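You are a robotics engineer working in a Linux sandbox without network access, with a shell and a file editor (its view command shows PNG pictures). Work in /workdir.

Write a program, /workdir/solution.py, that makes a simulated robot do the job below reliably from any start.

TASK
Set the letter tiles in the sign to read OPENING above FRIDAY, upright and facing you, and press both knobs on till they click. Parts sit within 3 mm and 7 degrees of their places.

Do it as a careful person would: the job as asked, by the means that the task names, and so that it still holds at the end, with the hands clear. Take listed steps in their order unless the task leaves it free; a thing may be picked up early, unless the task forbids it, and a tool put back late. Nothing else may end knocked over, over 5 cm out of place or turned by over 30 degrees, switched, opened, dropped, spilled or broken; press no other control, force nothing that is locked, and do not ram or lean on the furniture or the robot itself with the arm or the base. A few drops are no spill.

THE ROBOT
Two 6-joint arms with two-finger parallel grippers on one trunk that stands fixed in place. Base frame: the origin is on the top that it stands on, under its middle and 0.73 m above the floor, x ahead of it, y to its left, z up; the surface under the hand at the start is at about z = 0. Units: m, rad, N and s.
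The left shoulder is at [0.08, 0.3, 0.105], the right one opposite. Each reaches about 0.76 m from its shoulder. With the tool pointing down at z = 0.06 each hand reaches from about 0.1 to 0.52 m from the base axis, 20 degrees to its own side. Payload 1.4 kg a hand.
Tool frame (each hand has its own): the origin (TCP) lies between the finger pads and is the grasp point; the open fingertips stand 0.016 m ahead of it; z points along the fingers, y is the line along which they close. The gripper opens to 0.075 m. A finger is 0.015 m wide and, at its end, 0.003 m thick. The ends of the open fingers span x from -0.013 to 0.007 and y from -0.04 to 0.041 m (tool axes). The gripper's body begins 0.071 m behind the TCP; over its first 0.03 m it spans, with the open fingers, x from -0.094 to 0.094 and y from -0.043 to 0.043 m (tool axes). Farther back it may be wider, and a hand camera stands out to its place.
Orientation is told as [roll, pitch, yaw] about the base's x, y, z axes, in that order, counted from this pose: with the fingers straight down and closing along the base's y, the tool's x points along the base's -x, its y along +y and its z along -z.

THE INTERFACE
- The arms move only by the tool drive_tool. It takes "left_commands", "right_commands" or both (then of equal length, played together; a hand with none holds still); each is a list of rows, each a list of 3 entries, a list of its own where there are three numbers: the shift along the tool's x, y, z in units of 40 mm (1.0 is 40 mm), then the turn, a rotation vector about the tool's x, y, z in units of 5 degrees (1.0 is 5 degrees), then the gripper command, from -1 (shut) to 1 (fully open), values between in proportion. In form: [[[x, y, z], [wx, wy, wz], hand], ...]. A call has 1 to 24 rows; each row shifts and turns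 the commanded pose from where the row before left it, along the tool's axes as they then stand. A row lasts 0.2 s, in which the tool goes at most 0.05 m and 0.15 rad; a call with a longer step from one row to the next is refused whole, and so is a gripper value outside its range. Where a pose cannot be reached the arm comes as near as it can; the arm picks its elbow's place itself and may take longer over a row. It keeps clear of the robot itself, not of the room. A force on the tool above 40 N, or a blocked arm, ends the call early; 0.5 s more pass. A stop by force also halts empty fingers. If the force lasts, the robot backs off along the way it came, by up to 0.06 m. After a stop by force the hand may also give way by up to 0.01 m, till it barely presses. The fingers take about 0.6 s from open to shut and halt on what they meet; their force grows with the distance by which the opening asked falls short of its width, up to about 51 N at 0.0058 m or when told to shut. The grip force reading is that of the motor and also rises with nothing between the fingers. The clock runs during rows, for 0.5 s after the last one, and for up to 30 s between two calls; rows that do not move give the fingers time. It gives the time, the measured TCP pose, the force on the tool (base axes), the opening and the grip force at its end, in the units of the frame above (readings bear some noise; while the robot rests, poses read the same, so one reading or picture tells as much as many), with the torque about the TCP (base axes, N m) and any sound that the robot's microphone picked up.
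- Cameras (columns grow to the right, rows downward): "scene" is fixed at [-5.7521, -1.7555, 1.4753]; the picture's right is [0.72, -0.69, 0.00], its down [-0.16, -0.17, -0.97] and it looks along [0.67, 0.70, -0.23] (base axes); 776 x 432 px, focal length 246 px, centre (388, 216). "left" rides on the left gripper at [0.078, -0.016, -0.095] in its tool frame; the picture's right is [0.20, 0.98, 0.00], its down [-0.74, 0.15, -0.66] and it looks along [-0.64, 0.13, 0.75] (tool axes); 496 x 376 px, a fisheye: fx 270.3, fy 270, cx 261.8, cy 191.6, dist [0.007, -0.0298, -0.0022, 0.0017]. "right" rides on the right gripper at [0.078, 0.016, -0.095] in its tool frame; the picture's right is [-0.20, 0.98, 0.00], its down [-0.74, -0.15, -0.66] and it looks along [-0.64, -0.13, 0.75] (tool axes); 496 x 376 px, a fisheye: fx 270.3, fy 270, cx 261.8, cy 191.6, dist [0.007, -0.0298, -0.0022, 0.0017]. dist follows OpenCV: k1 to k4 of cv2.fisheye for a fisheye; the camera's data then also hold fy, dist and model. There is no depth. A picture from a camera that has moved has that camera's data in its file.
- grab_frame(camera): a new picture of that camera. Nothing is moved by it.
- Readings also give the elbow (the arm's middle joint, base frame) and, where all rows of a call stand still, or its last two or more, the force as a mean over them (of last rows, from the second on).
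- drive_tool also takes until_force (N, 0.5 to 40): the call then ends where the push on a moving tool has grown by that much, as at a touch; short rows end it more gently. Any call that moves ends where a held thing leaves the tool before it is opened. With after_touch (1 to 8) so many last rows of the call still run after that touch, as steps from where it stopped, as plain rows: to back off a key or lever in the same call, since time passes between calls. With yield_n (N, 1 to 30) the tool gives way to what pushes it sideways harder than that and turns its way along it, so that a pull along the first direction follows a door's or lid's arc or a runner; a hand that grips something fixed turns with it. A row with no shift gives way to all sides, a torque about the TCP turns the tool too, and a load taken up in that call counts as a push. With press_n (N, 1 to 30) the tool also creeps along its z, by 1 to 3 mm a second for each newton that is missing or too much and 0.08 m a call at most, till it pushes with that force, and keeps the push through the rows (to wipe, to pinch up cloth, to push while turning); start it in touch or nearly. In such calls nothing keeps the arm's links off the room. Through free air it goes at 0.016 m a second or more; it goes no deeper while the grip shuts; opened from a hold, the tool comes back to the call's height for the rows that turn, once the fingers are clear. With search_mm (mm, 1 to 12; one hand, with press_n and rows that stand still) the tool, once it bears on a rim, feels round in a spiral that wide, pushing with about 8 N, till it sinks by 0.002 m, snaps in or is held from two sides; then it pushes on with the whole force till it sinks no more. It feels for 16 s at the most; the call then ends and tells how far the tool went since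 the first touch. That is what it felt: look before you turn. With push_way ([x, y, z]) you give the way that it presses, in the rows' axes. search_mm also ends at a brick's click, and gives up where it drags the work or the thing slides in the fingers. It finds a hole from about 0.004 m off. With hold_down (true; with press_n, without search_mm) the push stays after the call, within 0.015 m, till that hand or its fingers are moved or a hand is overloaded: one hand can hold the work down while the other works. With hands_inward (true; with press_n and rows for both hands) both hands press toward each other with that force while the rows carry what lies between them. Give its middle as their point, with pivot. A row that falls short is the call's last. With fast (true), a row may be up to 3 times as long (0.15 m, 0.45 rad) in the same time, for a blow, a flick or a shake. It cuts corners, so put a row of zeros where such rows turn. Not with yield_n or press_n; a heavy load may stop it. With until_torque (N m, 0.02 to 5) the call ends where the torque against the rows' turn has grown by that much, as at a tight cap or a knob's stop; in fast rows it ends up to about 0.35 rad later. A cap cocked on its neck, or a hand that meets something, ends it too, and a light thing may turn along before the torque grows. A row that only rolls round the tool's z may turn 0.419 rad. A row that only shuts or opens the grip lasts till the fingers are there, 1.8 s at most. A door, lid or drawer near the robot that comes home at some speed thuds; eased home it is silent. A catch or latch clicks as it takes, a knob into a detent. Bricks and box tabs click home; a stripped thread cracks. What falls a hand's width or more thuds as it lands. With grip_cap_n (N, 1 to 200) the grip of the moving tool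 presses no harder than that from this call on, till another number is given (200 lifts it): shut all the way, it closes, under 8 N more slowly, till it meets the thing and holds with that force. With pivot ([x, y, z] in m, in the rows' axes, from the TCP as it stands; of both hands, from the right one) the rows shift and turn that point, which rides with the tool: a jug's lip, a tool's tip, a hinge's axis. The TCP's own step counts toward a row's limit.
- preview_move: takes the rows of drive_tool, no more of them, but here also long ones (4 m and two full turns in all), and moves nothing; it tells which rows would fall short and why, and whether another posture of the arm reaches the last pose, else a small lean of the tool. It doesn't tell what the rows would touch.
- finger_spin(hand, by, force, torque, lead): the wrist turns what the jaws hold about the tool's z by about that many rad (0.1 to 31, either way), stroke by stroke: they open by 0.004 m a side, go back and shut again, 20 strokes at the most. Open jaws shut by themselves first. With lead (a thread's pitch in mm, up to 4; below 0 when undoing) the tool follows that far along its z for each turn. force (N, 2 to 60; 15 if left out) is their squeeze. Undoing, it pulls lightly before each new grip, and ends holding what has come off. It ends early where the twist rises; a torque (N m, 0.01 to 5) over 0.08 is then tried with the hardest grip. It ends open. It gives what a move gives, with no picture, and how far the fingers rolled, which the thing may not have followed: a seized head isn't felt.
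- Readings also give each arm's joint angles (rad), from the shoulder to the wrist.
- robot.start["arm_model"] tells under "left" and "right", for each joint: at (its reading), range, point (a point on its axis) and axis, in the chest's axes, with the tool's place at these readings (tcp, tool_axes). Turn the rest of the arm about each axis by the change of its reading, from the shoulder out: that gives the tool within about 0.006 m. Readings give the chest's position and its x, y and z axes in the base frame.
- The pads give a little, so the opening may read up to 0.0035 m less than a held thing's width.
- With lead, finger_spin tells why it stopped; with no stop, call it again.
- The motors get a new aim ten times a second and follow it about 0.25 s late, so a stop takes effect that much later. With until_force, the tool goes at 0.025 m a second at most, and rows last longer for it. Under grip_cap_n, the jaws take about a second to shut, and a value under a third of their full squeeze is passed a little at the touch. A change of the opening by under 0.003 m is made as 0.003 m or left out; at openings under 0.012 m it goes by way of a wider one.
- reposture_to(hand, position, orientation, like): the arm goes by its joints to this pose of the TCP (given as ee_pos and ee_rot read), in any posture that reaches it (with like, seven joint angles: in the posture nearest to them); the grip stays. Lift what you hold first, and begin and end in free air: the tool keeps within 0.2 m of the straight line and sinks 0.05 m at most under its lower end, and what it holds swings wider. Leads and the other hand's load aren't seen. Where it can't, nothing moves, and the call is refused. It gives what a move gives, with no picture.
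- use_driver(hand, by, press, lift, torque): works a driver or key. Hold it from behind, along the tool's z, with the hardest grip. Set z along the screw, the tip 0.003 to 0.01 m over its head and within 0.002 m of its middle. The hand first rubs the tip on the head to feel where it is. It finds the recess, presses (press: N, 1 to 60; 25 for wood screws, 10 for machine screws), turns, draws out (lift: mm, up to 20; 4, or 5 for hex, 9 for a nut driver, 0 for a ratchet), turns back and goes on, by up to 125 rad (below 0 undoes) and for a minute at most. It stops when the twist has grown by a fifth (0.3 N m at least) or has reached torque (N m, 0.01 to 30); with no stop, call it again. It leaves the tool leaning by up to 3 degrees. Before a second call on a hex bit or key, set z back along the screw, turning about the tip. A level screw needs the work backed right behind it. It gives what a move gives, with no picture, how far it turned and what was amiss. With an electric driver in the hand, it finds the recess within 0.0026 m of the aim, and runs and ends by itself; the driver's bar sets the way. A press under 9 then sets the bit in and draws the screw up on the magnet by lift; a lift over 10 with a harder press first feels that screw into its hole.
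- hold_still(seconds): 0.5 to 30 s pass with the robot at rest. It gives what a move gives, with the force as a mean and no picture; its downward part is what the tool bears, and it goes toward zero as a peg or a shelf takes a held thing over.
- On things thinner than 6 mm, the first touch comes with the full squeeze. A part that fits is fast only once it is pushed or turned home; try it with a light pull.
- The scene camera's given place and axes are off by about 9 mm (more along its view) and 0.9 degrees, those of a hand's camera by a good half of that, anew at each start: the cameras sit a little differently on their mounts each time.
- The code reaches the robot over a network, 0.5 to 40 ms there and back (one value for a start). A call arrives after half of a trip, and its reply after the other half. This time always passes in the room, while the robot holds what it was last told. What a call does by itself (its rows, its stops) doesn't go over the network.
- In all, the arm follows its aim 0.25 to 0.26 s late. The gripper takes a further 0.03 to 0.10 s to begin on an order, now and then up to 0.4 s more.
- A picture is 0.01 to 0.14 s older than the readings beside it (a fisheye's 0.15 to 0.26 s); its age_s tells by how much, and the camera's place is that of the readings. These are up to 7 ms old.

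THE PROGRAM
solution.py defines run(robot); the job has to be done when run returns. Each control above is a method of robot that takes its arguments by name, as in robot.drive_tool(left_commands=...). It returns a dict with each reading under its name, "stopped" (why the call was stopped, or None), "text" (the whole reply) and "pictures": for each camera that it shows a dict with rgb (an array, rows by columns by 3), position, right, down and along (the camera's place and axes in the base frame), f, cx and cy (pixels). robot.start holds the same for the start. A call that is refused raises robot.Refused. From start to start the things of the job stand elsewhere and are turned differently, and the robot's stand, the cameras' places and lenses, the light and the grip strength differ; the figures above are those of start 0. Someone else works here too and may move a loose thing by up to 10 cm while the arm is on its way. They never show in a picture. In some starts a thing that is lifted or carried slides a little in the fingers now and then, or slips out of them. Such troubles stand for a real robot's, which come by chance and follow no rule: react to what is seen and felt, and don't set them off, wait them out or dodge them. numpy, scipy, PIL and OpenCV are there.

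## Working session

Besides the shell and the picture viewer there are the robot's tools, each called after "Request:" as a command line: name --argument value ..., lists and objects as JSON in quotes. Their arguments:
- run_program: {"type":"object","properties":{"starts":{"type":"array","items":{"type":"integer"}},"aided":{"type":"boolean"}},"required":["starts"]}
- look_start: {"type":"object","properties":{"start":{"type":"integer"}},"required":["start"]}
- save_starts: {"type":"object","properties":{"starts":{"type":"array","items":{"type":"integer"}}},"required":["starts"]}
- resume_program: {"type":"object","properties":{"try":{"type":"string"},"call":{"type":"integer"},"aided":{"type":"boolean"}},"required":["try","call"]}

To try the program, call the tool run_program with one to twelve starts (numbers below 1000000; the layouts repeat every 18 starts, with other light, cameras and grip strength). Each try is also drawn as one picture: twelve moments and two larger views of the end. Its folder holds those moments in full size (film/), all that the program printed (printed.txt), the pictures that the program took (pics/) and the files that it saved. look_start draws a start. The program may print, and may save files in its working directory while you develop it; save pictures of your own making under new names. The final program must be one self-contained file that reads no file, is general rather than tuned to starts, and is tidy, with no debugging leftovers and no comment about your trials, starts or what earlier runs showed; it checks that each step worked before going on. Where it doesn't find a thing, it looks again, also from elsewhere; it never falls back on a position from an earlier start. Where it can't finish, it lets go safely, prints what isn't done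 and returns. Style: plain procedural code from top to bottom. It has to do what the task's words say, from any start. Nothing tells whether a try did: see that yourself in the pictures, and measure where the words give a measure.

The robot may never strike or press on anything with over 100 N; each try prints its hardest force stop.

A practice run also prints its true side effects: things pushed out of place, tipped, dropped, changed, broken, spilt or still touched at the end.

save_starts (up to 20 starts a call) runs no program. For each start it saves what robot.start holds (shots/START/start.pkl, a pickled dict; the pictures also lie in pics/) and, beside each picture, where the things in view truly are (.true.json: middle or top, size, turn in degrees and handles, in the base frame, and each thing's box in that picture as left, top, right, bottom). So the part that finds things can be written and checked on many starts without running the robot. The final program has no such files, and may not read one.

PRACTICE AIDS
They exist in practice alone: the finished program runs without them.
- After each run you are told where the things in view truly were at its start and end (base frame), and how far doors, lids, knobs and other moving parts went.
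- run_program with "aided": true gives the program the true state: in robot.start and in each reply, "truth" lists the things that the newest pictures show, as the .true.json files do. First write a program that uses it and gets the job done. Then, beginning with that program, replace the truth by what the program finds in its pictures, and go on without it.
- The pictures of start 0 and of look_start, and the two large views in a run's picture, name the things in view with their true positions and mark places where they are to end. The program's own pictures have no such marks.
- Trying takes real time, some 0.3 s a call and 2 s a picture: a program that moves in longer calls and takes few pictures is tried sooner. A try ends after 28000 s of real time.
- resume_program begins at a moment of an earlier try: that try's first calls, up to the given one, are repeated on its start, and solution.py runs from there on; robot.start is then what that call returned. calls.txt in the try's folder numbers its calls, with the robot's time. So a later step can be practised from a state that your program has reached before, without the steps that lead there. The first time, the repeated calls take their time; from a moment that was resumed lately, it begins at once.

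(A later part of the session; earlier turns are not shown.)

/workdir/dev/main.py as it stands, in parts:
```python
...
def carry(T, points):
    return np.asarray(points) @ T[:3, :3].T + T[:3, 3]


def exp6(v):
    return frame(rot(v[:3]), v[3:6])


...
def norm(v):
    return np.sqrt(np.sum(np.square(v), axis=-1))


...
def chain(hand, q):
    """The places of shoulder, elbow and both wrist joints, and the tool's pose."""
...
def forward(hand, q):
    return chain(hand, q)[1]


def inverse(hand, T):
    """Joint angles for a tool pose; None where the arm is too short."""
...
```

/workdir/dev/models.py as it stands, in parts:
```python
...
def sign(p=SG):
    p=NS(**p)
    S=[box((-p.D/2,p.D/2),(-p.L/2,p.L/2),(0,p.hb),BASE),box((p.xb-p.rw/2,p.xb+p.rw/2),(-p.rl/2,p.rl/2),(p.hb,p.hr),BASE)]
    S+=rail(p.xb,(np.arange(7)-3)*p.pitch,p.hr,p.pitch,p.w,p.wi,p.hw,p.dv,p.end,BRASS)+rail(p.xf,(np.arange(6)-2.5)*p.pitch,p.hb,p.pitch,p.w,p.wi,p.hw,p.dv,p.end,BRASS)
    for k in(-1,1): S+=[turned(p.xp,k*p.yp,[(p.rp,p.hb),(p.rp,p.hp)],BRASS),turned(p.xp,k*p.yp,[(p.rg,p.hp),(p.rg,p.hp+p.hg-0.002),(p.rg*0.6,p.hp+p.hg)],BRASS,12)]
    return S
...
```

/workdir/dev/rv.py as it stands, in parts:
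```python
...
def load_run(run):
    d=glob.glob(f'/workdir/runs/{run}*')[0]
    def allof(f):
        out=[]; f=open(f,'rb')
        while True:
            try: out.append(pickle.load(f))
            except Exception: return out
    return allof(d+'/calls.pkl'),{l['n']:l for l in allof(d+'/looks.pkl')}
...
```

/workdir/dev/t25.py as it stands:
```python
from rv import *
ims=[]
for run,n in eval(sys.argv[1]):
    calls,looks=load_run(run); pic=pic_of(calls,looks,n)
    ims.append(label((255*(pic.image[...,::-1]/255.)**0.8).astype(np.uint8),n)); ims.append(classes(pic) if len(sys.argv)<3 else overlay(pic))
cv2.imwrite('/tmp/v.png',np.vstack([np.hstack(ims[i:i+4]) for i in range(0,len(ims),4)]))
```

```bash
cd /workdir/runs; for s in 55 67; do echo == $s; cut -c1-620 016_start$s/log.txt | grep -v nudge | grep -v loose | head -90; done
```

```text
== 55
  36 MOUNT knob 1 right (0, -36, 0, 14) the left post A
  39 TROUBLE knob 1 is not where it was
  39 TRUTH trouble [([0.427, 0.009, 0.012], -77.0, 84), ([0.146, -0.398, 0.012], -69.0, 84)]
  42 MOUNT knob 1 right (0, -36, 0, 14) the left post A
  43 REPLY None [('right hand out of reach, approached as far as the arm can', "row 13 (row 13: the arm would meet the robot's body; short by 0.004 m and 0.122 rad)")]
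  43 TROUBLE the right arm was stopped: right hand out of reach, approached as far as the arm can
  43 TRUTH trouble [([0.146, -0.398, 0.012], -69.0, 84)]
  45 MOUNT knob 1 right (0, -36, 0, 14) the left post A
  46 REPLY None [('right hand out of reach, approached as far as the arm can', "row 10 (row 10: the arm would meet the robot's body; short by 0.003 m and 0.052 rad)")]
  46 TROUBLE the right arm was stopped: right hand out of reach, approached as far as the arm can
  46 TRUTH trouble [([0.146, -0.398, 0.012], -69.0, 84)]
  48 MOUNT knob 1 right (0, -36, 0, 14) the left post A
  49 REPLY None [('right hand out of reach, approached as far as the arm can', "row 3 (row 3: the arm would meet the robot's body; short by 0.004 m and 0.017 rad)")]
  49 TROUBLE the right arm was stopped: right hand out of reach, approached as far as the arm can
  49 TRUTH trouble [([0.146, -0.398, 0.012], -69.0, 84)]
  51 MOUNT knob 1 right (0, -36, 0, 14) the left post A
  52 REPLY None [('right hand out of reach, approached as far as the arm can', "row 3 (row 3: the arm would meet the robot's body; short by 0.006 m and 0.0 rad)")]
  52 TROUBLE the right arm was stopped: right hand out of reach, approached as far as the arm can
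  52 TRUTH trouble [([0.146, -0.398, 0.012], -69.0, 84)]
  54 SHIFT knob 2 0.01 left (2, 18, 0, 14) [177.8 572.2 12.5]
  61 pick knob [0.17 0.27 0.28] [2.7 -0.6 -1.2]
  62 gripped 24.80
  64 held [-0.65 0.15 -0.53] [-3.2 -0.1 8.6] 0.98 81 0.31 0.31 [-0.01 0.09 0.01] [-0.01 0.00 0.11]
  64 TRUTH picked [([0.423, 0.01, 0.06], -77.0, 83), ([0.146, -0.398, 0.012], -69.0, 84)]
  65 REPLY stopped in row 24 (left hand): the held thing left the tool; the commanded pose is now the measured one []
  65 TROUBLE knob 2 slipped out of the left hand
  65 TRUTH trouble [([0.423, 0.01, 0.06], -77.0, 83), ([0.146, -0.398, 0.012], -69.0, 84)]
  69 MOUNT knob 2 left (0, -36, 0, 14) the right post B
  74 pick knob [-0.7 0.4 -1.0] [2.1 3.0 -5.1]
  75 pick knob [-0.65 0.76 -0.67] [2.0 3.4 -5.2]
  76 pick knob [-0.6 1.1 -0.4] [2.2 3.3 -5.9]
  78 gripped 24.50
  80 held [-0.79 0.23 0.35] [-4.0 0.1 10.3] 0.89 93 0.38 0.38 [-0.06 0.23 0.15] [0.19 0.02 -0.03]
  80 TRUTH picked [([0.31, 0.48, 0.066], 72.0, 83), ([0.146, -0.398, 0.012], -69.0, 84)]
  83 above [1.6 -1.2 -3.7 6.7 23.1] held [-1.9 -0.2 0.2] [-3.5 0.1 9.8] 0.86 0.32 sign 0.99 161
  83 TRUTH above [([0.336, -0.185, 0.147], -116.0, 1), ([0.146, -0.398, 0.012], -69.0, 84)]
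  85 near [0.3 -1.2 -4.3 5.9 12.7] held [-1.7 -0.6 0.4] [-3.3 0.1 8.8] 0.84 0.34 sign 1.00 179
  85 TRUTH near [([0.335, -0.187, 0.136], -116.0, 2), ([0.146, -0.398, 0.012], -69.0, 84)]
  86   aimed 16.00 [-0.7 -1.3 -2.2 5.1 12.5] [1.00 -0.80 -0.70]
  87   aimed 16.00 [-0.4 -0.7 -2.1 3.3 13.0] [1.1 -2.2 0.0]
  88   aimed 16.00 [-0.7 -0.9 -2.2 3.4 12.6] [0.70 -0.30 -0.20]
  89   aimed 16.00 [-1.2 -0.7 -1.1 2.3 13.6] [1.5 -1.8 -1.4]
  90 aligned [-1.5 -2.5 -1.4 2.5 13.0] held [-0.71 0.83 0.90] [-3.2 -0.1 9.3] 0.80 0.35 sign 0.99 163
  90 TRUTH aligned [([0.338, -0.19, 0.136], -117.0, 2), ([0.146, -0.398, 0.012], -69.0, 84)]
  91   aimed 8.00 [0.2 -0.9 -0.4 1.0 6.9] [2.6 -2.7 0.5]
  92   aimed 2.00 [0.1 -0.8 0.1 0.9 1.5] [1.8 -3.1 1.2]
  93   aimed -4.00 [0.19 -0.44 0.37 0.74 0.61] [2.0 -2.2 3.3]
  94 down [-1.6 -0.2 1.3 -0.5 1.3] held [0.64 -0.21 -0.12] [-3.6 0.1 9.6] 0.77 0.27 sign 0.99 171
  94 TRUTH down [([0.34, -0.192, 0.124], -112.0, 1), ([0.146, -0.398, 0.012], -69.0, 84)]
  96 TRUTH open [([0.34, -0.192, 0.124], -112.0, 0), ([0.146, -0.398, 0.012], -69.0, 84)]
  98 TRUTH left [([0.34, -0.192, 0.124], -112.0, 0), ([0.146, -0.398, 0.012], -69.0, 84)]
  99 TROUBLE the right arm does not reach
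  99 TRUTH trouble [([0.34, -0.192, 0.124], -112.0, 0), ([0.146, -0.398, 0.012], -69.0, 84)]
  99 Traceback (most recent call last):
  File "/workdir/dev/harness.py", line 42, in install
    try: (job or main.run)(robot)
         ~~~~~~~~~~~~~~~~~^^^^^^^
  File "/workdir/dev/exp1.py", line 67, in job
    cost,hand,grip,pose=best_shift(knob,posts); note('SHIFT',knob.name,cost,hand,str(grip),pose[:3,3]/MM)
                                                                                           ~~~~^^^^^^
TypeError: 'NoneType' object is not subscriptable

== 67
  36 SHIFT knob 1 1.08 right (1.2, 36, 0, 14) [171.0 -700.0 12.5]
  41 pick knob [0.2 1.3 0.2] [2.8 -1.3 -3.6]
  42 pick knob [0.2 1.6 0.2] [3.7 -1.6 -3.0]
  43 pick knob [0.2 1.6 0.2] [3.7 -1.6 -3.0]
  45 gripped 37.00
  47 held [0.4 1.4 -0.3] [-2.4 -6.3 8.5] 0.95 56 0.16 0.17 [0.4 -0.0 -2.2] [0.4 1.9 -0.0]
  47 TRUTH picked [([0.307, -0.298, 0.08], -17.0, 86)]
  51 laid -0.12 [-0.8 3.0 5.8]
  52 laid 0.29 [-1.5 2.6 6.5]
  55 TRUTH laid [([0.184, -0.7, 0.012], -89.0, 84)]
  55 MOUNT knob 1 right (0, -36, 0, 14) the left post A
  60 pick knob [0.10 0.26 0.76] [2.1 -0.3 -3.8]
  61 pick knob [-0.07 0.78 0.18] [0.8 -0.6 -3.3]
  62 pick knob [-0.1 1.4 0.1] [1.1 -0.6 -3.6]
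  64 gripped 24.50
  66 held [-0.28 0.25 -0.39] [-4.1 -0.1 8.0] 0.94 100 0.32 0.33 [-0.8 1.7 -0.5] [-0.16 -0.01 -0.01]
  66 TRUTH picked [([0.185, -0.699, 0.065], -89.0, 84)]
  69 above [0.6 1.7 -2.6 -6.4 24.4] held [-0.82 -0.35 -0.15] [-4.7 -0.1 8.7] 0.92 0.42 sign 0.99 184
  69 TRUTH above [([0.335, -0.016, 0.149], 136.0, 2)]
  71 near [1.8 1.9 -8.1 -8.1 10.7] held [-0.49 -0.76 -0.53] [-3.1 -0.2 7.7] 0.97 0.37 sign 0.93 223
  71 TRUTH near [([0.332, -0.017, 0.135], 136.0, 3)]
  72   aimed 16.00 [1.5 2.1 -7.9 -7.7 10.8] [-2.0 -3.0 8.2]
  73   aimed 16.00 [1.1 2.4 -8.1 -7.6 10.8] [-2.3 -3.8 6.9]
  74   aimed 16.00 [0.7 2.7 -7.8 -7.9 10.2] [-2.1 -3.7 7.3]
  75   aimed 16.00 [0.4 2.9 -7.8 -8.0 10.2] [-4.4 -4.5 6.0]
  76 aligned [-0.2 3.7 -7.4 -8.3 10.5] held [-1.4 -0.7 -0.6] [-3.2 -0.1 7.9] 0.97 0.35 sign 0.92 215
  76 TRUTH aligned [([0.331, -0.016, 0.135], 139.0, 4)]
  77   aimed 8.00 [1.7 2.1 -7.9 -8.4 10.3] [-5.3 -5.3 8.8]
  78   aimed 2.00 [0.8 1.3 -7.5 -8.7 9.2] [-8.9 -7.5 15.9]
  79   aimed -4.00 [0.2 0.7 -8.3 -8.5 9.2] [-7.6 -7.7 14.0]
  80 down [0.6 -0.3 -8.2 -7.4 9.7] held [-0.40 -0.83 -0.33] [-3.2 -0.1 7.9] 0.97 0.36 sign 0.95 219
  80 TRUTH down [([0.331, -0.017, 0.134], 134.0, 1)]
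  81 press 6 [-6.7 -6.0 5.4] | clock: 123.8 / left_ee_pos: [0.1588, 0.5379, 0.2073] / left_ee_rot: [0.014, -0.244, 1.154] / left_wrist_force: [-0.1, 0.3, -0.9] / left_mean force: [-0.14, -0.35, 0.03] / left_wrist_torque: [0.04, 0.0, 0.01] / left_opening: 0.075 / left_gripper_force: 0.1 / left_joint angles: [-1.168, -0.063, 0.0, 1.541, 1.419, 1.581, -0.014] / left_elbow: [0.061, 0.3031, 0.3689] / right_ee_pos: [0.3252, -0.0083, 0.1524] / right_ee_rot: [-0.075, -0.843, 0.886] / right_wrist_force: [-6.7, -6.0, 5.4] / right_mean force: [-6.77, -7.9, 9.07] / right_wrist_torque: [-0.02, 0.08, 0.07] / right_opening: 0.0
  81 [0.7 -0.4 -7.7 -6.7 10.4]
  82 pressed [1.0 -0.4 -7.9 -6.9 9.8] held [-0.17 -0.51 -0.25] [-3.5 -0.2 8.0] 0.97 0.36 sign 0.96 218
  82 TRUTH pressed [([0.331, -0.017, 0.134], 134.0, 1)]
  83 press 12 [-7.4 -8.7 13.6] | clock: 126.1 / left_ee_pos: [0.1588, 0.5379, 0.2072] / left_ee_rot: [0.014, -0.244, 1.154] / left_wrist_force: [-0.5, -0.9, -1.2] / left_mean force: [0.15, -0.28, 0.08] / left_wrist_torque: [0.0, -0.01, 0.02] / left_opening: 0.075 / left_gripper_force: 0.1 / left_joint angles: [-1.168, -0.063, 0.0, 1.541, 1.419, 1.581, -0.014] / left_elbow: [0.061, 0.3031, 0.3689] / right_ee_pos: [0.3252, -0.0084, 0.1519] / right_ee_rot: [-0.075, -0.843, 0.886] / right_wrist_force: [-7.4, -8.7, 13.6] / right_mean force: [-6.56, -7.09, 9.85] / right_wrist_torque: [-0.18, 0.16, 0.03] / right_opening
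  83 [1.0 -0.3 -8.1 -7.1 9.1]
  84 pressed [0.8 -0.4 -7.9 -7.0 9.5] held [-0.24 -0.69 -0.31] [-3.4 -0.2 8.0] 0.97 0.37 sign 0.95 219
  84 TRUTH pressed [([0.331, -0.017, 0.134], 134.0, 2)]
  85 press 20 [-3.1 -3.2 9.1] | clock: 128.5 / left_ee_pos: [0.1588, 0.5379, 0.2072] / left_ee_rot: [0.014, -0.244, 1.154] / left_wrist_force: [-0.4, -0.6, 0.0] / left_mean force: [0.09, -0.19, -0.09] / left_wrist_torque: [0.01, -0.03, 0.01] / left_opening: 0.075 / left_gripper_force: 0.1 / left_joint angles: [-1.168, -0.063, 0.0, 1.541, 1.419, 1.581, -0.014] / left_elbow: [0.061, 0.3031, 0.3689] / right_ee_pos: [0.3388, 0.0054, 0.1502] / right_ee_rot: [-0.08, -0.927, 0.888] / right_wrist_force: [-3.1, -3.2, 9.1] / right_mean force: [-6.9, -7.72, 14.2] / right_wrist_torque: [-0.18, 0.23, 0.07] / right_opening: 0.
  85 [-2.5 -3.8 8.1 7.7 6.8]
  86 pressed [2.3 1.6 8.4 8.4 10.0] held [0.00 0.00 0.00] [-6.9 -0.2 9.4] 0.59 0.24 sign 0.94 190
  86 TRUTH pressed [([0.342, -0.006, 0.135], 133.0, 48)]
  87 press 30 [0.4 2.3 5.9] | clock: 130.8 / left_ee_pos: [0.1588, 0.5379, 0.2072] / left_ee_rot: [0.014, -0.244, 1.154] / left_wrist_force: [0.1, 0.3, 0.2] / left_mean force: [-0.14, -0.22, 0.04] / left_wrist_torque: [0.04, -0.01, 0.04] / left_opening: 0.075 / left_gripper_force: 0.0 / left_joint angles: [-1.168, -0.063, 0.0, 1.541, 1.419, 1.581, -0.014] / left_elbow: [0.061, 0.3031, 0.3689] / right_ee_pos: [0.354, 0.0193, 0.1124] / right_ee_rot: [-0.087, -1.007, 0.887] / right_wrist_force: [0.4, 2.3, 5.9] / right_mean force: [-0.63, -0.92, 8.07] / right_wrist_torque: [-0.13, 0.11, -0.02] / right_opening: 0.0245
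  87 [-0.9 -1.9 25.9 24.0 -27.0]
  88 pressed [-0.8 -1.8 26.0 24.0 -28.5] held [0.00 0.00 -0.00] [-6.9 -0.2 9.4] 0.00 0.00 sign 0.83 261
  88 TRUTH pressed [([0.358, 0.009, 0.105], 132.0, 132)]
  91 TRUTH open [([0.364, 0.073, 0.012], -113.0, 84)]
  93 TRUTH left [([0.364, 0.073, 0.012], -113.0, 84)]
  93 SHIFT knob 2 0.16 right (2, -18, 0, 14) [171.0 -700.0 12.5]
  99 pick knob [-0.01 -0.10 -0.13] [-0.20 0.50 -0.19]
 100 gripped 24.50
 102 held [-0.4 -4.1 -0.6] [-3.2 -0.1 5.3] 0.89 110 0.33 0.35 [0.3 -2.7 0.9] [-1.2 -0.1 0.6]
 102 TRUTH picked [([0.389, -0.177, 0.066], -140.0, 84)]
 107 laid 1.29 [1.7 1.0 5.5]
 110 TRUTH laid [([0.188, -0.702, 0.012], -90.0, 84)]
 110 MOUNT knob 2 right (0, -36, 0, 14) the right post B
 116 pick knob [-0.07 0.02 -0.16] [1.6 0.0 -1.6]
 117 gripped 24.50
 119 held [-0.61 -0.01 -0.58] [-4.5 -0.2 7.3] 0.91 107 0.34 0.34 [0.2 -1.4 0.2] [0.25 -0.01 0.00]
 119 TRUTH picked [([0.19, -0.703, 0.064], -89.0, 84)]
 122 above [1.6 1.0 -5.1 1.3 27.8] held [-2.0 0.6 -0.4] [-4.5 -0.0 7.4] 0.79 0.26 sign 0.99 196
 122 TRUTH above [([0.334, -0.39, 0.151], 77.0, 0)]
 124 near [1.7 -0.5 -6.3 -0.9 12.7] held [-2.0 1.4 -0.3] [-4.2 -0.1 7.1] 0.77 0.25 sign 0.99 235
 124 TRUTH near [([0.334, -0.393, 0.136], 76.0, 1)]
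 125   aimed 16.00 [0.8 -1.0 -3.0 0.6 14.6] [1.4 0.1 0.7]
 126   aimed 16.00 [0.5 -1.4 -1.8 2.2 15.1] [1.3 -0.7 0.7]
 127   aimed 16.00 [0.6 -0.3 -2.2 0.8 15.1] [2.2 0.1 0.3]
 128   aimed 16.00 [0.7 -0.4 -2.8 0.2 14.3] [1.1 0.4 0.3]
 129 aligned [0.1 -0.4 -1.9 0.2 14.9] held [-1.7 1.0 -0.3] [-4.4 -0.1 7.2] 0.79 0.26 sign 0.98 222
 129 TRUTH aligned [([0.337, -0.392, 0.138], 77.0, 2)]
 130   aimed 8.00 [-0.8 -0.3 0.4 -0.3 7.3] [1.7 -1.3 1.5]
 131   aimed 2.00 [0.1 -0.9 0.7 0.2 1.0] [-2.0 0.5 4.4]
 132   aimed -4.00 [-0.16 -0.45 0.55 0.16 0.17] [-4.1 2.0 8.3]
 133 down [-0.54 -0.59 0.52 -0.20 0.90] held [-1.6 0.8 -0.3] [-3.8 -0.1 6.9] 0.79 0.24 sign 0.94 247
 133 TRUTH down [([0.34, -0.392, 0.124], 77.0, 2)]
 135 TRUTH open [([0.34, -0.392, 0.124], 78.0, 0)]
 137 TRUTH left [([0.34, -0.392, 0.124], 78.0, 0)]
 144 tips [0.3 0.3 -3.2] [-1.1 0.4 3.5]
 145 tips [0.8 0.1 -2.7] [0.8 -0.2 6.5]
 146 press 6 [0.4 0.0 7.4] | clock: 214.9 / left_ee_pos: [0.1583, 0.5371, 0.2061] / left_ee_rot: [0.014, -0.237, 1.152] / left_wrist_force: [-0.6, 0.2, -0.2] / left_mean force: [0.09, -0.12, -0.13] / left_wrist_torque: [0.01, -0.02, 0.0] / left_opening: 0.075 / left_gripper_force: 0.0 / left_joint angles: [-1.168, -0.059, 0.0, 1.541, 1.422, 1.581, -0.016] / left_elbow: [0.0621, 0.3039, 0.369] / right_ee_pos: [0.3396, -0.3968, 0.1571] / right_ee_rot: [-0.033, -0.061, -0.206] / right_wrist_force: [0.4, 0.0, 7.4] / right_mean force: [0.54, -0.08, 8.26] / right_wrist_torque: [0.06, -0.03, -0.02] / right_opening: 0.00
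 146 tips [0.8 -0.1 -2.7]
 147 TRUTH pressed [([0.34, -0.392, 0.124], 79.0, 1)]
 148 press 12 [1.5 -0.3 14.6] | clock: 217.2 / left_ee_pos: [0.1583, 0.5371, 0.2061] / left_ee_rot: [0.014, -0.237, 1.152] / left_wrist_force: [0.4, -0.5, 0.1] / left_mean force: [-0.02, -0.17, 0.02] / left_wrist_torque: [0.01, 0.02, -0.01] / left_opening: 0.075 / left_gripper_force: 0.2 / left_joint angles: [-1.168, -0.059, 0.0, 1.541, 1.422, 1.581, -0.016] / left_elbow: [0.0621, 0.3039, 0.369] / right_ee_pos: [0.3389, -0.3959, 0.156] / right_ee_rot: [-0.029, -0.058, -0.204] / right_wrist_force: [1.5, -0.3, 14.6] / right_mean force: [1.79, 0.06, 12.04] / right_wrist_torque: [0.06, 0.0, -0.02] / right_opening: 0.
 148 tips [1.0 0.9 -2.5]
 149 TRUTH pressed [([0.339, -0.391, 0.124], 79.0, 4)]
 150 REPLY None [('heard', 'snap')]
 150 press 20 [3.2 -0.6 19.4] | clock: 219.5 / left_ee_pos: [0.1583, 0.5371, 0.2061] / left_ee_rot: [0.014, -0.237, 1.152] / left_wrist_force: [-0.9, -0.6, 0.3] / left_mean force: [-0.04, -0.14, -0.19] / left_wrist_torque: [0.01, -0.02, -0.01] / left_opening: 0.075 / left_gripper_force: 0.0 / left_joint angles: [-1.168, -0.059, 0.0, 1.541, 1.422, 1.581, -0.016] / left_elbow: [0.0621, 0.3039, 0.369] / right_ee_pos: [0.3395, -0.3969, 0.155] / right_ee_rot: [-0.035, -0.087, -0.202] / right_wrist_force: [3.2, -0.6, 19.4] / right_mean force: [2.6, -0.86, 17.86] / right_wrist_torque: [0.11, 0.07, -0.09] / right_opening
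 150 tips [0.1 0.4 -1.4]
```

```bash
cd /workdir/runs; for s in 54 63; do echo == $s; cut -c1-420 016_start$s/log.txt | grep -v nudge | grep -v loose | head -90; done
```

```text
== 54
  36 MOUNT knob 1 right (0, -36, 0, 14) the right post A
  41 pick knob [1.7 -2.1 1.0] [18.9 -0.5 -30.8]
  42 pick knob [2.1 -3.4 1.2] [15.4 -0.9 -27.6]
  43 pick knob [2.5 -3.8 1.1] [14.0 -2.9 -26.6]
  44 gripped 39.00
  45 TROUBLE knob 1 is not gripped
  45 TRUTH trouble [([0.464, 0.139, 0.012], -102.0, 84), ([0.225, -0.204, 0.012], -161.0, 84)]
  46 MOUNT knob 1 right (0, -36, -10, 14) the left post A
  51 pick knob [1.7 -2.5 1.1] [9.5 -6.2 -22.1]
  52 pick knob [1.8 -3.1 1.9] [8.5 -6.4 -19.3]
  53 pick knob [2.0 -3.2 2.0] [7.8 -6.7 -18.6]
  54 gripped 39.00
  55 TROUBLE knob 1 is not gripped
  55 TRUTH trouble [([0.464, 0.139, 0.012], -102.0, 84), ([0.225, -0.204, 0.012], -161.0, 84)]
  56 SHIFT knob 1 0.49 right (0, 36, 0, 14) [350.0 229.0 12.5]
  61 pick knob [-0.45 -0.10 0.61] [-0.3 2.6 -0.8]
  62 pick knob [-0.44 -0.31 0.66] [0.4 3.1 -0.4]
  63 pick knob [-0.29 -0.41 0.44] [0.1 2.2 -0.9]
  65 gripped 24.50
  67 held [0.97 0.77 -0.31] [-1.8 0.1 7.7] 0.80 96 0.32 0.33 [0.01 0.51 -0.02] [-0.04 0.01 -0.37]
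  67 TRUTH picked [([0.464, 0.139, 0.012], -102.0, 84), ([0.222, -0.205, 0.072], -161.0, 84)]
  71 laid 4.45 [1.7 0.3 4.9]
  74 TRUTH laid [([0.464, 0.139, 0.012], -102.0, 84), ([0.367, 0.225, 0.012], -180.0, 84)]
  74 SHIFT knob 1 0.75 right (1, 36, -20, 14) [475.0 -250.0 24.0]
  76 TROUBLE knob 1 is not where it was
  76 TRUTH trouble [([0.464, 0.139, 0.012], -102.0, 84), ([0.367, 0.225, 0.012], -180.0, 84)]
  79 SHIFT knob 1 0.37 right (0, 36, 0, 14) [172.2 -527.8 12.5]
  83 TROUBLE knob 1 lies otherwise than thought
  83 TRUTH trouble [([0.464, 0.139, 0.012], -102.0, 84), ([0.298, 0.233, 0.012], -135.0, 84)]
  84 SHIFT knob 2 0.33 right (3, 36, 0, 14) [177.8 -452.8 12.5]
  86 TROUBLE knob 2 is not where it was
  86 TRUTH trouble [([0.464, 0.139, 0.012], -102.0, 84), ([0.298, 0.233, 0.012], -135.0, 84)]
  89 SHIFT knob 2 0.40 right (3, 36, 0, 14) [177.8 -597.2 12.5]
  93 TROUBLE knob 2 lies otherwise than thought
  93 TRUTH trouble [([0.464, 0.139, 0.012], -102.0, 84), ([0.298, 0.233, 0.012], -135.0, 84)]
  94 SHIFT knob 2 0.81 right (3.2, -18, 0, 14) [177.8 -452.8 12.5]
  96 TROUBLE knob 2 lies otherwise than thought
  96 TRUTH trouble [([0.464, 0.139, 0.012], -102.0, 84), ([0.298, 0.233, 0.012], -135.0, 84)]
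  97 SHIFT knob 2 0.33 right (3, 36, 0, 14) [177.8 -597.2 12.5]
 101 TROUBLE knob 2 lies otherwise than thought
 101 TRUTH trouble [([0.464, 0.139, 0.012], -102.0, 84), ([0.298, 0.233, 0.012], -135.0, 84)]
 102 SHIFT knob 2 0.54 right (2, 18, 10, 14) [475.0 -254.0 12.5]
 104 TROUBLE knob 2 lies otherwise than thought
 104 TRUTH trouble [([0.464, 0.139, 0.012], -102.0, 84), ([0.298, 0.233, 0.012], -135.0, 84)]
== 63
  36 SHIFT knob 1 0.07 right (2, 0, 0, 14) [172.2 -477.8 12.5]
  42 pick knob [-0.50 -0.15 0.03] [1.0 3.0 0.2]
  43 pick knob [-0.45 -0.16 0.03] [1.0 3.0 0.7]
  44 pick knob [-0.20 0.87 -0.19] [0.2 2.8 0.2]
  46 gripped 24.30
  48 held [2.0 -0.6 0.0] [-2.5 -0.1 5.0] 0.99 101 0.26 0.27 [0.3 -1.0 0.5] [-0.27 -0.09 -0.06]
  48 TRUTH picked [([0.222, -0.116, 0.07], 42.0, 84)]
  52 laid 0.81 [0.9 2.3 11.0]
  53 laid 0.73 [1.3 6.3 18.5]
  56 TRUTH laid [([0.166, -0.466, 0.012], -46.0, 84)]
  56 MOUNT knob 1 right (0, -36, 0, 14) the left post A
  62 pick knob [0.51 0.84 0.22] [5.2 -2.8 -2.6]
  63 pick knob [0.59 0.92 -0.02] [4.8 -2.6 -2.7]
  64 pick knob [0.8 1.1 -0.0] [4.6 -2.6 -2.6]
  66 gripped 24.30
  68 held [0.23 -0.19 0.27] [-5.6 -0.2 6.7] 0.86 104 0.30 0.30 [-0.02 0.08 -0.06] [-0.21 0.03 0.04]
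  68 TRUTH picked [([0.162, -0.467, 0.066], -47.0, 83)]
  71 above [3.4 1.4 -8.4 -5.6 20.3] held [1.7 0.7 0.0] [-5.7 -0.4 7.7] 0.86 0.35 sign 0.97 184
  71 TRUTH above [([0.331, -0.015, 0.144], 138.0, 3)]
  73 near [0.5 2.3 -8.0 -6.5 6.4] held [0.92 -0.46 -0.45] [-6.4 -0.4 8.4] 0.85 0.30 sign 0.97 192
  73 TRUTH near [([0.329, -0.016, 0.13], 138.0, 3)]
  74   aimed 16.00 [1.0 1.1 -7.2 -6.5 8.4] [1.4 1.6 -0.1]
  75   aimed 16.00 [0.6 1.6 -7.6 -6.4 8.1] [0.90 0.80 -0.60]
  76   aimed 16.00 [0.8 1.0 -7.3 -6.5 8.5] [1.0 1.2 0.1]
  77   aimed 16.00 [0.4 1.3 -7.3 -6.6 9.3] [0.9 1.4 -0.4]
  78 aligned [0.6 1.9 -7.8 -7.7 8.7] held [0.60 0.16 -0.28] [-6.0 -0.3 7.9] 0.88 0.33 sign 0.94 195
  78 TRUTH aligned [([0.33, -0.017, 0.132], 136.0, 2)]
  79   aimed 8.00 [0.9 3.4 -6.2 -8.9 0.8] [-1.9 -2.5 1.7]
  80   aimed 2.00 [1.7 3.0 -7.4 -8.4 -1.5] [-5.0 -5.9 4.9]
  81   aimed -4.00 [1.1 2.1 -7.1 -8.5 -2.0] [-6.8 -6.9 11.9]
  82 down [1.8 0.5 -7.1 -7.4 -0.9] held [2.1 -0.1 0.4] [-6.3 -0.4 8.3] 0.88 0.25 sign 0.93 203
  82 TRUTH down [([0.33, -0.018, 0.123], 134.0, 2)]
  83 press 6 [-5.4 -6.3 5.9] | clock: 123.1 / left_ee_pos: [0.1606, 0.5384, 0.207] / left_ee_rot: [0.018, -0.257, 1.15] / left_wrist_force: [-0.2, -0.1, 0.7] / left_mean force: [-0.02, -0.37, 0.04] / left_wrist_torque: [0.0, -0.01, -0.03] / left_opening: 0.0747 / left_gripper_force: 0.0 / left_joint angles: [-1.161, -0.07, 0.0, 1.55, 1.405, 1.585, -0.009] / left_elbow: [0.061, 0.3019, 0.368] / right_ee_pos: [0.3334, 
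  83 [1.9 0.5 -7.3 -7.5 -1.1]
  84 pressed [1.7 0.7 -7.2 -7.7 -0.6] held [1.8 0.0 0.3] [-6.3 -0.3 8.2] 0.84 0.26 sign 0.93 203
  84 TRUTH pressed [([0.33, -0.018, 0.123], 134.0, 2)]
  85 press 12 [-6.6 -6.9 12.7] | clock: 125.4 / left_ee_pos: [0.1606, 0.5384, 0.207] / left_ee_rot: [0.018, -0.257, 1.15] / left_wrist_force: [-0.1, -0.1, -0.4] / left_mean force: [0.06, -0.28, 0.12] / left_wrist_torque: [-0.03, -0.02, 0.01] / left_opening: 0.0747 / left_gripper_force: 0.0 / left_joint angles: [-1.161, -0.07, 0.0, 1.55, 1.405, 1.585, -0.009] / left_elbow: [0.061, 0.3019, 0.368] / right_ee_pos: [0.333
  85 [1.4 0.6 -6.7 -7.9 -0.7]
  86 pressed [1.6 0.2 -7.2 -7.6 -0.8] held [2.1 -0.0 0.2] [-6.2 -0.4 8.2] 0.85 0.28 sign 0.94 202
  86 TRUTH pressed [([0.33, -0.018, 0.123], 134.0, 2)]
  87 press 20 [-11.7 -11.8 18.7] | clock: 127.7 / left_ee_pos: [0.1606, 0.5384, 0.2069] / left_ee_rot: [0.018, -0.257, 1.15] / left_wrist_force: [-0.1, -0.6, -0.5] / left_mean force: [-0.01, -0.32, -0.01] / left_wrist_torque: [-0.01, -0.01, -0.01] / left_opening: 0.0747 / left_gripper_force: 0.0 / left_joint angles: [-1.161, -0.07, 0.0, 1.55, 1.405, 1.585, -0.009] / left_elbow: [0.061, 0.3019, 0.368] / right_ee_pos: 
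  87 [0.7 -0.9 -6.7 -7.0 -4.6]
  88 pressed [0.1 -0.1 -6.5 -7.0 -2.2] held [1.2 0.3 0.0] [-5.8 -0.3 7.8] 0.86 0.28 sign 0.93 199
  88 TRUTH pressed [([0.33, -0.018, 0.123], 134.0, 0)]
  89 REPLY stopped in row 8 (right hand): the force on the tool passed its limit at 43 N (the readings are from after the stop); the commanded pose is now the measured one []
  89 press 30 [-2.1 -0.8 0.8] | clock: 130.0 / left_ee_pos: [0.1609, 0.5384, 0.2069] / left_ee_rot: [0.016, -0.257, 1.152] / left_wrist_force: [0.4, -0.3, 0.0] / left_mean force: [-0.14, -0.23, 0.13] / left_wrist_torque: [-0.06, 0.02, 0.01] / left_opening: 0.0747 / left_gripper_force: 0.1 / left_joint angles: [-1.159, -0.07, 0.0, 1.55, 1.405, 1.585, -0.009] / left_elbow: [0.061, 0.3019, 0.368] / right_ee_pos: [0.3343
  89 [-2.8 -2.3 -4.1 -6.9 2.7]
  90 pressed [-3.6 -2.5 -6.4 -7.8 -0.3] held [0.70 -0.72 -0.22] [-5.4 -0.3 6.8] 0.89 0.31 sign 0.92 185
  90 TRUTH pressed [([0.33, -0.018, 0.123], 135.0, 0)]
  93 TRUTH open [([0.313, -0.079, 0.024], -51.0, 84)]
  95 TRUTH left [([0.313, -0.079, 0.024], -51.0, 84)]
  95 SHIFT knob 2 0.01 right (2, 36, 0, 14) [171.0 150.0 12.5]
  98 TROUBLE knob 2 is not where it was
  98 TRUTH trouble []
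 103 SHIFT knob 2 0.01 right (2, 36, 0, 14) [171.0 150.0 12.5]
 105 TROUBLE knob 2 is not where it was
 105 TRUTH trouble []
 110 SHIFT knob 2 0.42 right (1, -36, 0, 14) [171.0 -150.0 12.5]
 112 TROUBLE knob 2 lies otherwise than thought
 112 TRUTH trouble [([0.377, -0.319, 0.012], 20.0, 84)]
 113 SHIFT knob 2 0.03 right (0, 36, 0, 14) [172.2 -477.8 12.5]
 116 TROUBLE knob 2 is not where it was
 116 TRUTH trouble []
 129 SHIFT knob 2 2.30 right (0.8, -18, 0, 14) [172.2 -477.8 12.5]
 134 pick knob [-0.43 0.19 0.58] [1.2 -0.9 -3.2]
 135 pick knob [-0.43 0.13 0.51] [1.4 -1.0 -3.6]
 136 pick knob [-0.43 0.19 0.39] [1.2 -1.1 -3.2]
 138 gripped 37.20
 140 held [1.1 -0.4 0.3] [-3.3 -7.2 7.5] 0.86 125 0.30 0.32 [0.6 -0.0 -4.7] [-0.03 -0.21 0.11]
 140 TRUTH picked [([0.313, -0.079, 0.024], -51.0, 84), ([0.381, -0.324, 0.066], 19.0, 83)]
 145 laid 0.68 [1.4 -2.2 6.7]
 146 laid 0.05 [0.9 -5.7 12.8]
 149 TRUTH laid [([0.171, -0.473, 0.012], -45.0, 84)]
```

```bash
cd /workdir/runs; grep nudge 016_start63/log.txt | sed -n 1,14p; grep nudge 016_start55/log.txt | sed -n 1,14p; cd ../dev; cat > t27.py <<'E'
from rv import *
import glob
def moves(run):
    """(hand, q before, q after, command, holding) for each drive call, from replaying the rows"""
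    calls,looks=load_run(run); out=[]
    q={h:np.delete(calls[0][2][h+'_joint angles'],2) for h in SIDE}; T={h:forward(h,q[h]) for h in SIDE}; ok={h:True for h in SIDE}
    for n,(name,k,r) in enumerate(calls):
        if n in looks: l=looks[n]; T[l['hand']]=forward(l['hand'],l['q']+l['lag']); 
        if name not in('drive_tool','reposture_to') or not isinstance(r,dict): continue
        q1={h:np.delete(r[h+'_joint angles'],2) for h in SIDE}
        if name=='reposture_to': T[k['hand']]=forward(k['hand'],q[k['hand']]); ok[k['hand']]=True
        else:
            for h in SIDE:
                rows=k.get(h+'_commands')
                if not rows: continue
                C=[inverse(h,T[h])]
                for row in rows: T[h]=T[h]@exp6(np.r_[np.array(row[1])*5*DEG,np.array(row[0])*.04]); C.append(inverse(h,T[h]))
                if r['stopped'] or any('out of' in a for a in r) or 'press_n' in k or any(c is None for c in C): ok[h]=False
                if ok[h] and norm(C[-1]-C[-2])<1e-6: out.append((h,n,q[h],q1[h],np.array(C),np.array(r[h+'_wrist_force']),r[h+'_opening']))
        q=q1
    return out
def levers(h,q):
    joints,tool=chain(h,q); arms=carry(tool,(-0.04,0,-0.09))-np.array(joints); o=rz(-SIDE[h]*q[0])
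    return np.r_[0,arms[:3]@o[:,0],arms[3]@o[:,1]*SIDE[h],0]
if __name__=='__main__':
  for run in sorted(glob.glob('/workdir/runs/01[456]*')):
    run=run.split('/')[-1]; M=moves(run)
    for h in SIDE:
        s=''
        for j in range(1,5):
            A=[];b=[]
            for hh,n,q0,q1,C,F,o in M:
                if hh!=h or norm(F)>4: continue
                d=C[-1,j]-C[max(0,len(C)-5),j]
                if abs(d)>1*DEG and abs(q1[j]-q0[j])>2*DEG and d*(q1[j]-q0[j])>0: A.append([np.sign(d),levers(h,q1)[j]*10]); b.append((C[-1,j]-q1[j])/DEG)
            if len(A)>8:
                A=np.array(A); x=np.linalg.lstsq(A,b,rcond=None)[0]; s+=f' | J{j+1} n{len(A):3d} f {x[0]:.2f} g {x[1]:5.2f} sd {np.std(A@x-b):.2f}'
        if s: print(run[-2:],h[0],s)
E
python3 t27.py
```

```text
  41    nudge [0.9 0.0 -0.0 -1.0 1.9 0.7] [0.7 0.3 0.1 -1.0 2.4 0.5] [0.71 0.80 0.58 -0.84 0.60 0.95]
  43    nudge [0.00 0.00 0.00 -0.71 0.00 0.00] [0.00 0.00 0.11 -0.17 0.00 0.00] [-0.3 1.1 0.4 -1.4 -0.5 -0.6]
  44    nudge [0.71 -0.00 -0.00 -0.72 0.96 0.65] [1.2 0.0 0.1 -0.1 1.4 0.9] [0.5 1.1 0.4 -1.5 0.6 0.8]
  45    nudge [0.00 0.00 0.00 -0.66 0.12 0.00] [0.00 0.00 0.00 0.00 0.11 0.00] [0.5 1.1 0.4 -1.5 0.7 0.8]
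  63    nudge [0.0 0.6 0.0 -1.6 0.0 0.0] [0.00 0.23 -0.23 0.11 0.00 -0.23] [0.6 1.5 1.2 -2.5 0.9 -0.3]
  64    nudge [0.0 0.7 0.0 -1.5 0.0 0.0] [0.00 0.29 -0.17 0.17 0.00 -0.11] [0.6 1.5 1.3 -2.5 0.9 -0.2]
  65    nudge [0.0 0.6 0.0 -1.5 0.0 0.0] [0.00 0.00 0.11 0.00 -0.11 0.00] [0.6 1.7 1.2 -2.3 1.0 -0.2]
  74    nudge [0.0 -0.4 0.0 -2.6 1.1 2.4] [0.0 -0.2 0.0 -0.2 0.9 2.8] [0.4 -1.2 0.3 -3.3 0.9 0.8]
  75    nudge [0.0 -0.2 -0.0 -2.5 0.0 -0.7] [0.1 0.0 0.1 0.0 0.0 -1.2] [0.3 -1.3 0.2 -3.5 0.9 -0.6]
  76    nudge [0.0 -0.2 -0.0 -2.5 0.7 1.2] [0.0 -0.2 0.2 -0.3 0.5 1.5] [0.3 -1.2 0.0 -3.4 1.0 0.7]
  77    nudge [0.0 -0.2 -0.0 -2.5 0.0 -0.8] [0.1 -0.1 0.0 0.0 0.0 -1.0] [0.2 -1.2 0.0 -3.7 1.0 -0.8]
  79    nudge [0.0 1.1 -0.0 -2.8 0.0 -0.3] [0.0 1.2 -0.1 0.1 0.3 -0.7] [0.2 0.9 0.1 -4.1 0.6 -0.4]
  80    nudge [0.0 0.8 0.0 -2.7 0.0 1.6] [0.1 0.3 0.0 0.1 0.4 1.9] [0.1 1.5 0.1 -4.1 0.2 0.7]
  81    nudge [0.0 -0.0 2.3 -5.5 0.0 0.3] [0.0 -0.8 1.5 -1.8 0.2 0.4] [0.1 2.3 1.9 -5.0 0.1 0.7]
  75    nudge [0.0 1.6 -0.0 -1.9 -0.5 -0.8] [-0.11 0.11 0.06 -0.06 -0.40 -0.74] [-0.1 2.5 1.0 -2.7 -0.9 -1.0]
  76    nudge [0.0 1.6 0.0 -2.0 -0.6 -0.5] [-0.11 0.00 0.00 0.00 -0.29 -0.40] [0.1 2.7 1.0 -2.9 -1.0 -0.8]
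  77    nudge [0.8 0.8 -0.0 -1.9 1.1 0.8] [0.40 -0.11 0.11 -0.23 0.63 0.74] [1.0 2.0 0.9 -2.5 1.5 1.0]
  86    nudge [0.0 0.0 0.0 -1.8 0.0 -0.9] [0.0 0.0 0.3 -0.7 0.1 -1.1] [0.4 -1.1 0.5 -1.9 0.7 -0.6]
  87    nudge [0.0 0.0 0.0 -1.4 0.0 0.5] [0.00 0.00 0.11 -0.52 0.00 0.92] [0.4 -1.1 0.3 -1.9 0.7 0.5]
  88    nudge [0.00 0.00 -0.00 -0.99 0.00 -0.29] [0.06 0.00 0.06 0.00 0.06 -0.63] [0.3 -1.1 0.3 -2.1 0.6 -0.5]
  89    nudge [0.0 0.0 0.0 -1.0 0.0 -0.3] [0.00 0.00 0.00 -0.40 0.00 -0.46] [0.3 -1.1 0.3 -1.9 0.6 -0.5]
  91    nudge [0.0 -0.0 1.5 -2.1 1.4 4.5] [0.0 -0.1 1.8 -2.2 1.4 4.5] [0.3 -1.0 0.7 -1.3 0.7 0.8]
  92    nudge [0.0 0.0 1.2 -1.5 0.0 0.2] [0.0 0.0 1.3 -1.3 0.1 0.1] [0.3 -1.0 1.0 -1.5 0.6 0.7]
  93    nudge [0.0 0.0 1.3 -1.5 0.0 0.5] [0.00 -0.23 0.74 -0.80 0.17 0.52] [0.3 -0.8 1.6 -2.0 0.4 0.7]
36 l  | J3 n  9 f 0.90 g  0.02 sd 0.11
36 r  | J2 n 23 f 0.80 g -0.03 sd 0.30 | J3 n 59 f 0.95 g -0.07 sd 0.32 | J4 n 55 f 0.84 g -0.10 sd 0.28
37 l  | J2 n 10 f 0.99 g -0.14 sd 0.38 | J3 n 34 f 0.92 g  0.07 sd 0.35 | J4 n 29 f 0.93 g -1.31 sd 0.40
37 r  | J3 n 14 f 1.01 g -0.13 sd 0.46 | J4 n 14 f 0.81 g  0.32 sd 0.33
38 l  | J2 n 10 f 0.72 g  0.02 sd 0.51 | J3 n 27 f 0.89 g -0.07 sd 0.44 | J4 n 19 f 0.79 g  0.15 sd 0.36 | J5 n 13 f 0.78 g  0.53 sd 0.11
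38 r  | J2 n 19 f 0.81 g -0.06 sd 0.26 | J3 n 45 f 0.87 g -0.00 sd 0.23 | J4 n 35 f 0.81 g  0.02 sd 0.22 | J5 n 12 f 0.65 g  0.73 sd 0.14
39 l  | J2 n 12 f 0.55 g  0.05 sd 0.36 | J3 n 27 f 0.89 g -0.06 sd 0.61 | J4 n 17 f 0.93 g  0.06 sd 0.36 | J5 n 11 f 0.67 g  0.81 sd 0.12
39 r  | J2 n 11 f 0.80 g -0.00 sd 0.26 | J3 n 33 f 0.90 g  0.07 sd 0.40 | J4 n 29 f 0.98 g -1.04 sd 0.31
41 l  | J2 n 17 f 0.80 g -0.02 sd 0.43 | J3 n 31 f 0.84 g  0.01 sd 0.32 | J4 n 20 f 0.86 g -0.38 sd 0.20 | J5 n 11 f 0.72 g  0.24 sd 0.14
41 r  | J2 n 10 f 0.73 g  0.04 sd 0.28 | J3 n 40 f 0.90 g -0.03 sd 0.27 | J4 n 38 f 0.85 g -0.88 sd 0.25
42 l  | J2 n 20 f 0.90 g  0.03 sd 0.26 | J3 n 48 f 0.91 g -0.06 sd 0.27 | J4 n 44 f 0.90 g -0.48 sd 0.23
42 r  | J3 n 14 f 0.84 g -0.11 sd 0.32 | J4 n 10 f 0.71 g  0.08 sd 0.32
44 r  | J2 n 20 f 0.84 g -0.00 sd 0.14 | J3 n 47 f 1.05 g -0.12 sd 0.26 | J4 n 41 f 0.88 g -0.11 sd 0.23
45 l  | J3 n 13 f 0.90 g -0.19 sd 0.57 | J4 n 11 f 0.92 g  0.18 sd 0.25
45 r  | J2 n 12 f 0.90 g -0.07 sd 0.54 | J3 n 25 f 0.67 g  0.05 sd 1.01 | J4 n 22 f 1.03 g -1.00 sd 0.33
46 l  | J2 n 19 f 0.69 g  0.06 sd 0.22 | J3 n 38 f 0.96 g -0.07 sd 0.26 | J4 n 20 f 0.77 g  0.49 sd 0.24 | J5 n 17 f 0.70 g  1.20 sd 0.14
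46 r  | J2 n 28 f 0.84 g -0.16 sd 0.30 | J3 n 59 f 0.90 g  0.02 sd 0.32 | J4 n 53 f 1.01 g -0.05 sd 0.33 | J5 n 16 f 0.70 g  1.37 sd 0.17
48 r  | J2 n 27 f 0.66 g  0.01 sd 0.25 | J3 n 39 f 0.96 g -0.12 sd 0.18 | J4 n 28 f 0.72 g -0.25 sd 0.21
51 l  | J2 n 23 f 0.84 g -0.02 sd 0.31 | J3 n 56 f 0.96 g -0.02 sd 0.27 | J4 n 46 f 0.94 g  0.37 sd 0.21 | J5 n 12 f 0.59 g  0.91 sd 0.09
51 r  | J3 n 21 f 0.93 g  0.03 sd 0.33 | J4 n 15 f 0.96 g -0.84 sd 0.26 | J5 n  9 f 0.79 g  0.58 sd 0.11
52 r  | J3 n 10 f 0.86 g  0.03 sd 0.52
54 r  | J3 n 12 f 0.96 g -0.11 sd 0.12
63 r  | J3 n  9 f 0.99 g -0.09 sd 0.21
67 r  | J2 n 12 f 1.03 g -0.03 sd 0.41 | J3 n 25 f 1.00 g -0.08 sd 0.34 | J4 n 24 f 0.95 g  0.04 sd 0.33
70 l  | J3 n  9 f 0.88 g -0.07 sd 0.16
70 r  | J2 n 10 f 0.96 g  0.01 sd 0.31 | J3 n 14 f 1.00 g -0.16 sd 0.28 | J4 n 12 f 0.88 g -0.05 sd 0.19
54 r  | J2 n  9 f 0.67 g -0.00 sd 0.13 | J3 n  9 f 0.94 g -0.07 sd 0.12
55 l  | J3 n 10 f 1.01 g -0.04 sd 0.17
63 r  | J2 n 13 f 0.89 g -0.14 sd 0.28 | J3 n 20 f 0.81 g -0.04 sd 0.45 | J4 n 17 f 1.12 g -0.68 sd 0.51
67 r  | J2 n 16 f 1.16 g -0.07 sd 0.40 | J3 n 21 f 0.82 g -0.11 sd 0.41 | J4 n 23 f 1.00 g -0.32 sd 0.58
```

```bash
cd /workdir/dev; python3 t25.py "[('016_start54',40),('016_start54',74),('016_start54',89),('016_start54',93),('016_start63',103),('016_start55',90)]" o; grep loose ../runs/016_start54/log.txt | sed -n 8,30p;  grep loose ../runs/016_start63/log.txt | sed -n '1,3p;10,30p'
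```

```text
  60 loose knob 1 9 0.82 0.27 0.96 114 3.21 [206.1 -205.5 11.2] [-0.33 0.94 0.08]
  74 loose knob 1 9 0.62 0.12 0.44 94 0.22 [364.9 264.9 23.2] [0.00 -0.00 1.00]
  76 loose knob 1 9 0.49 0.17 0.57 51 2.05 [351.0 225.2 10.1] [-0.99 -0.08 0.10]
  77 loose knob 1 0
  79 loose knob 1 9 0.82 0.33 1.00 68 2.74 [347.0 224.9 10.8] [-0.02 1.00 0.08]
  81 loose knob 1 9 0.82 0.25 1.00 104 5.15 [346.7 223.3 7.5] [0.00 1.00 0.09]
  83 loose knob 1 9 0.66 0.17 0.65 91 0.25 [291.3 204.3 13.6] [0.62 -0.78 0.10]
  86 loose knob 2 9 0.50 0.08 0.27 75 0.20 [485.7 211.3 13.2] [0.69 -0.72 0.10]
  87 loose knob 2 0
  89 loose knob 2 9 0.87 0.33 0.92 83 2.19 [450.4 143.4 11.2] [-0.96 0.27 0.09]
  91 loose knob 2 9 0.87 0.18 0.92 97 2.28 [448.2 143.6 9.1] [-0.96 0.27 0.11]
  93 loose knob 2 9 0.53 0.09 0.34 149 0.89 [429.6 94.1 11.1] [-0.59 -0.80 0.11]
  96 loose knob 2 9 0.80 0.23 0.74 82 1.48 [444.5 136.4 13.5] [-0.98 0.19 0.10]
  99 loose knob 2 9 0.84 0.20 0.85 97 2.26 [444.7 139.2 9.5] [-0.94 0.33 0.10]
 101 loose knob 2 9 0.55 0.09 0.37 140 0.51 [426.6 92.5 12.4] [-0.56 -0.82 0.11]
 104 loose knob 2 9 0.87 0.28 1.00 91 0.99 [445.4 139.9 11.1] [-0.98 0.17 0.11]
  36 loose knob 1 72 0.89 0.43 1.00 65 0.81 [239.9 -119.0 10.8] [0.69 -0.72 0.11]
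  36 loose knob 2 18 0.52 0.12 0.24 33 0.01 [217.7 -806.6 12.6] [0.04 0.99 0.10]
  38 loose knob 1 9 0.90 0.24 0.99 86 0.14 [239.5 -118.5 13.2] [0.68 -0.72 0.11]
 101 loose knob 2 9 0.42 0.06 0.15 71 0.18 [278.1 -821.7 13.5] [-0.66 -0.74 0.10]
 103 loose knob 2 9 0.51 0.08 0.26 43 0.12 [338.4 -803.3 13.1] [-0.01 0.99 0.11]
 105 loose knob 2 9 0.49 0.04 0.10 91 0.21 [324.7 -817.3 13.4] [-0.05 -0.99 0.10]
 106 loose knob 2 0
 108 loose knob 2 18 0.48 0.04 0.10 86 0.07 [188.2 -825.1 11.8] [-0.01 0.99 0.10]
 110 loose knob 2 9 0.59 0.13 0.34 32 0.89 [326.5 -800.3 15.1] [0.01 0.99 0.10]
 112 loose knob 2 9 0.76 0.08 0.27 81 0.30 [269.4 -815.1 12.3] [0.98 -0.14 0.10]
 116 loose knob 2 9 0.50 0.05 0.10 114 0.16 [219.0 -851.7 13.6] [0.73 -0.68 0.10]
 117 loose knob 2 0
 119 loose knob 2 18 0.45 0.05 0.12 68 0.24 [344.0 -822.3 13.5] [0.07 -0.99 0.10]
 121 loose knob 2 9 0.49 0.07 0.13 52 0.89 [338.7 -807.2 26.1] [0.00 0.00 1.00]
 123 loose knob 2 0
 125 loose knob 2 0
 127 loose knob 2 9 0.47 0.15 0.52 61 0.19 [232.0 439.8 13.1] [0.69 0.72 0.10]
 129 loose knob 2 9 0.85 0.30 0.96 80 2.59 [387.5 -328.3 8.4] [0.35 -0.93 0.11]
 131 loose knob 2 9 0.85 0.35 0.89 88 1.83 [388.7 -326.8 9.7] [0.33 -0.94 0.09]
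 133 loose knob 2 9 0.78 0.28 0.85 118 0.97 [388.5 -327.2 10.6] [0.33 -0.94 0.10]
 149 loose knob 2 9 0.91 0.33 0.92 86 0.21 [173.8 -478.8 14.1] [-0.70 -0.71 0.10]Traceback (most recent call last):
  File "/workdir/dev/t25.py", line 5, in <module>
    ims.append(label((255*(pic.image[...,::-1]/255.)**0.8).astype(np.uint8),n)); ims.append(classes(pic) if len(sys.argv)<3 else overlay(pic))
                                                                                                                                 ~~~~~~~^^^^^
  File "/workdir/dev/rv.py", line 29, in overlay
    th=scenery(pic); return label(draw(pic,th[1:],scale,th[:1]),pic.n)
  File "/workdir/dev/main.py", line 559, in scenery
    things.append((part.shape, inv(W.mount[pic.hand]) @ part.pose if part.where == pic.hand else view @ pose_of(part)))
                                                                                                        ~~~~~~~^^^^^^
  File "/workdir/dev/main.py", line 565, in pose_of
    return seat_pose(part.seat) @ part.pose if part.where == "seated" else part.pose
           ~~~~~~~~~^^^^^^^^^^^
  File "/workdir/dev/main.py", line 569, in seat_pose
    return fixture_pose(seat.fixture) @ shift(*seat.place)
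                        ^^^^^^^^^^^^
AttributeError: 'NoneType' object has no attribute 'fixture'
```

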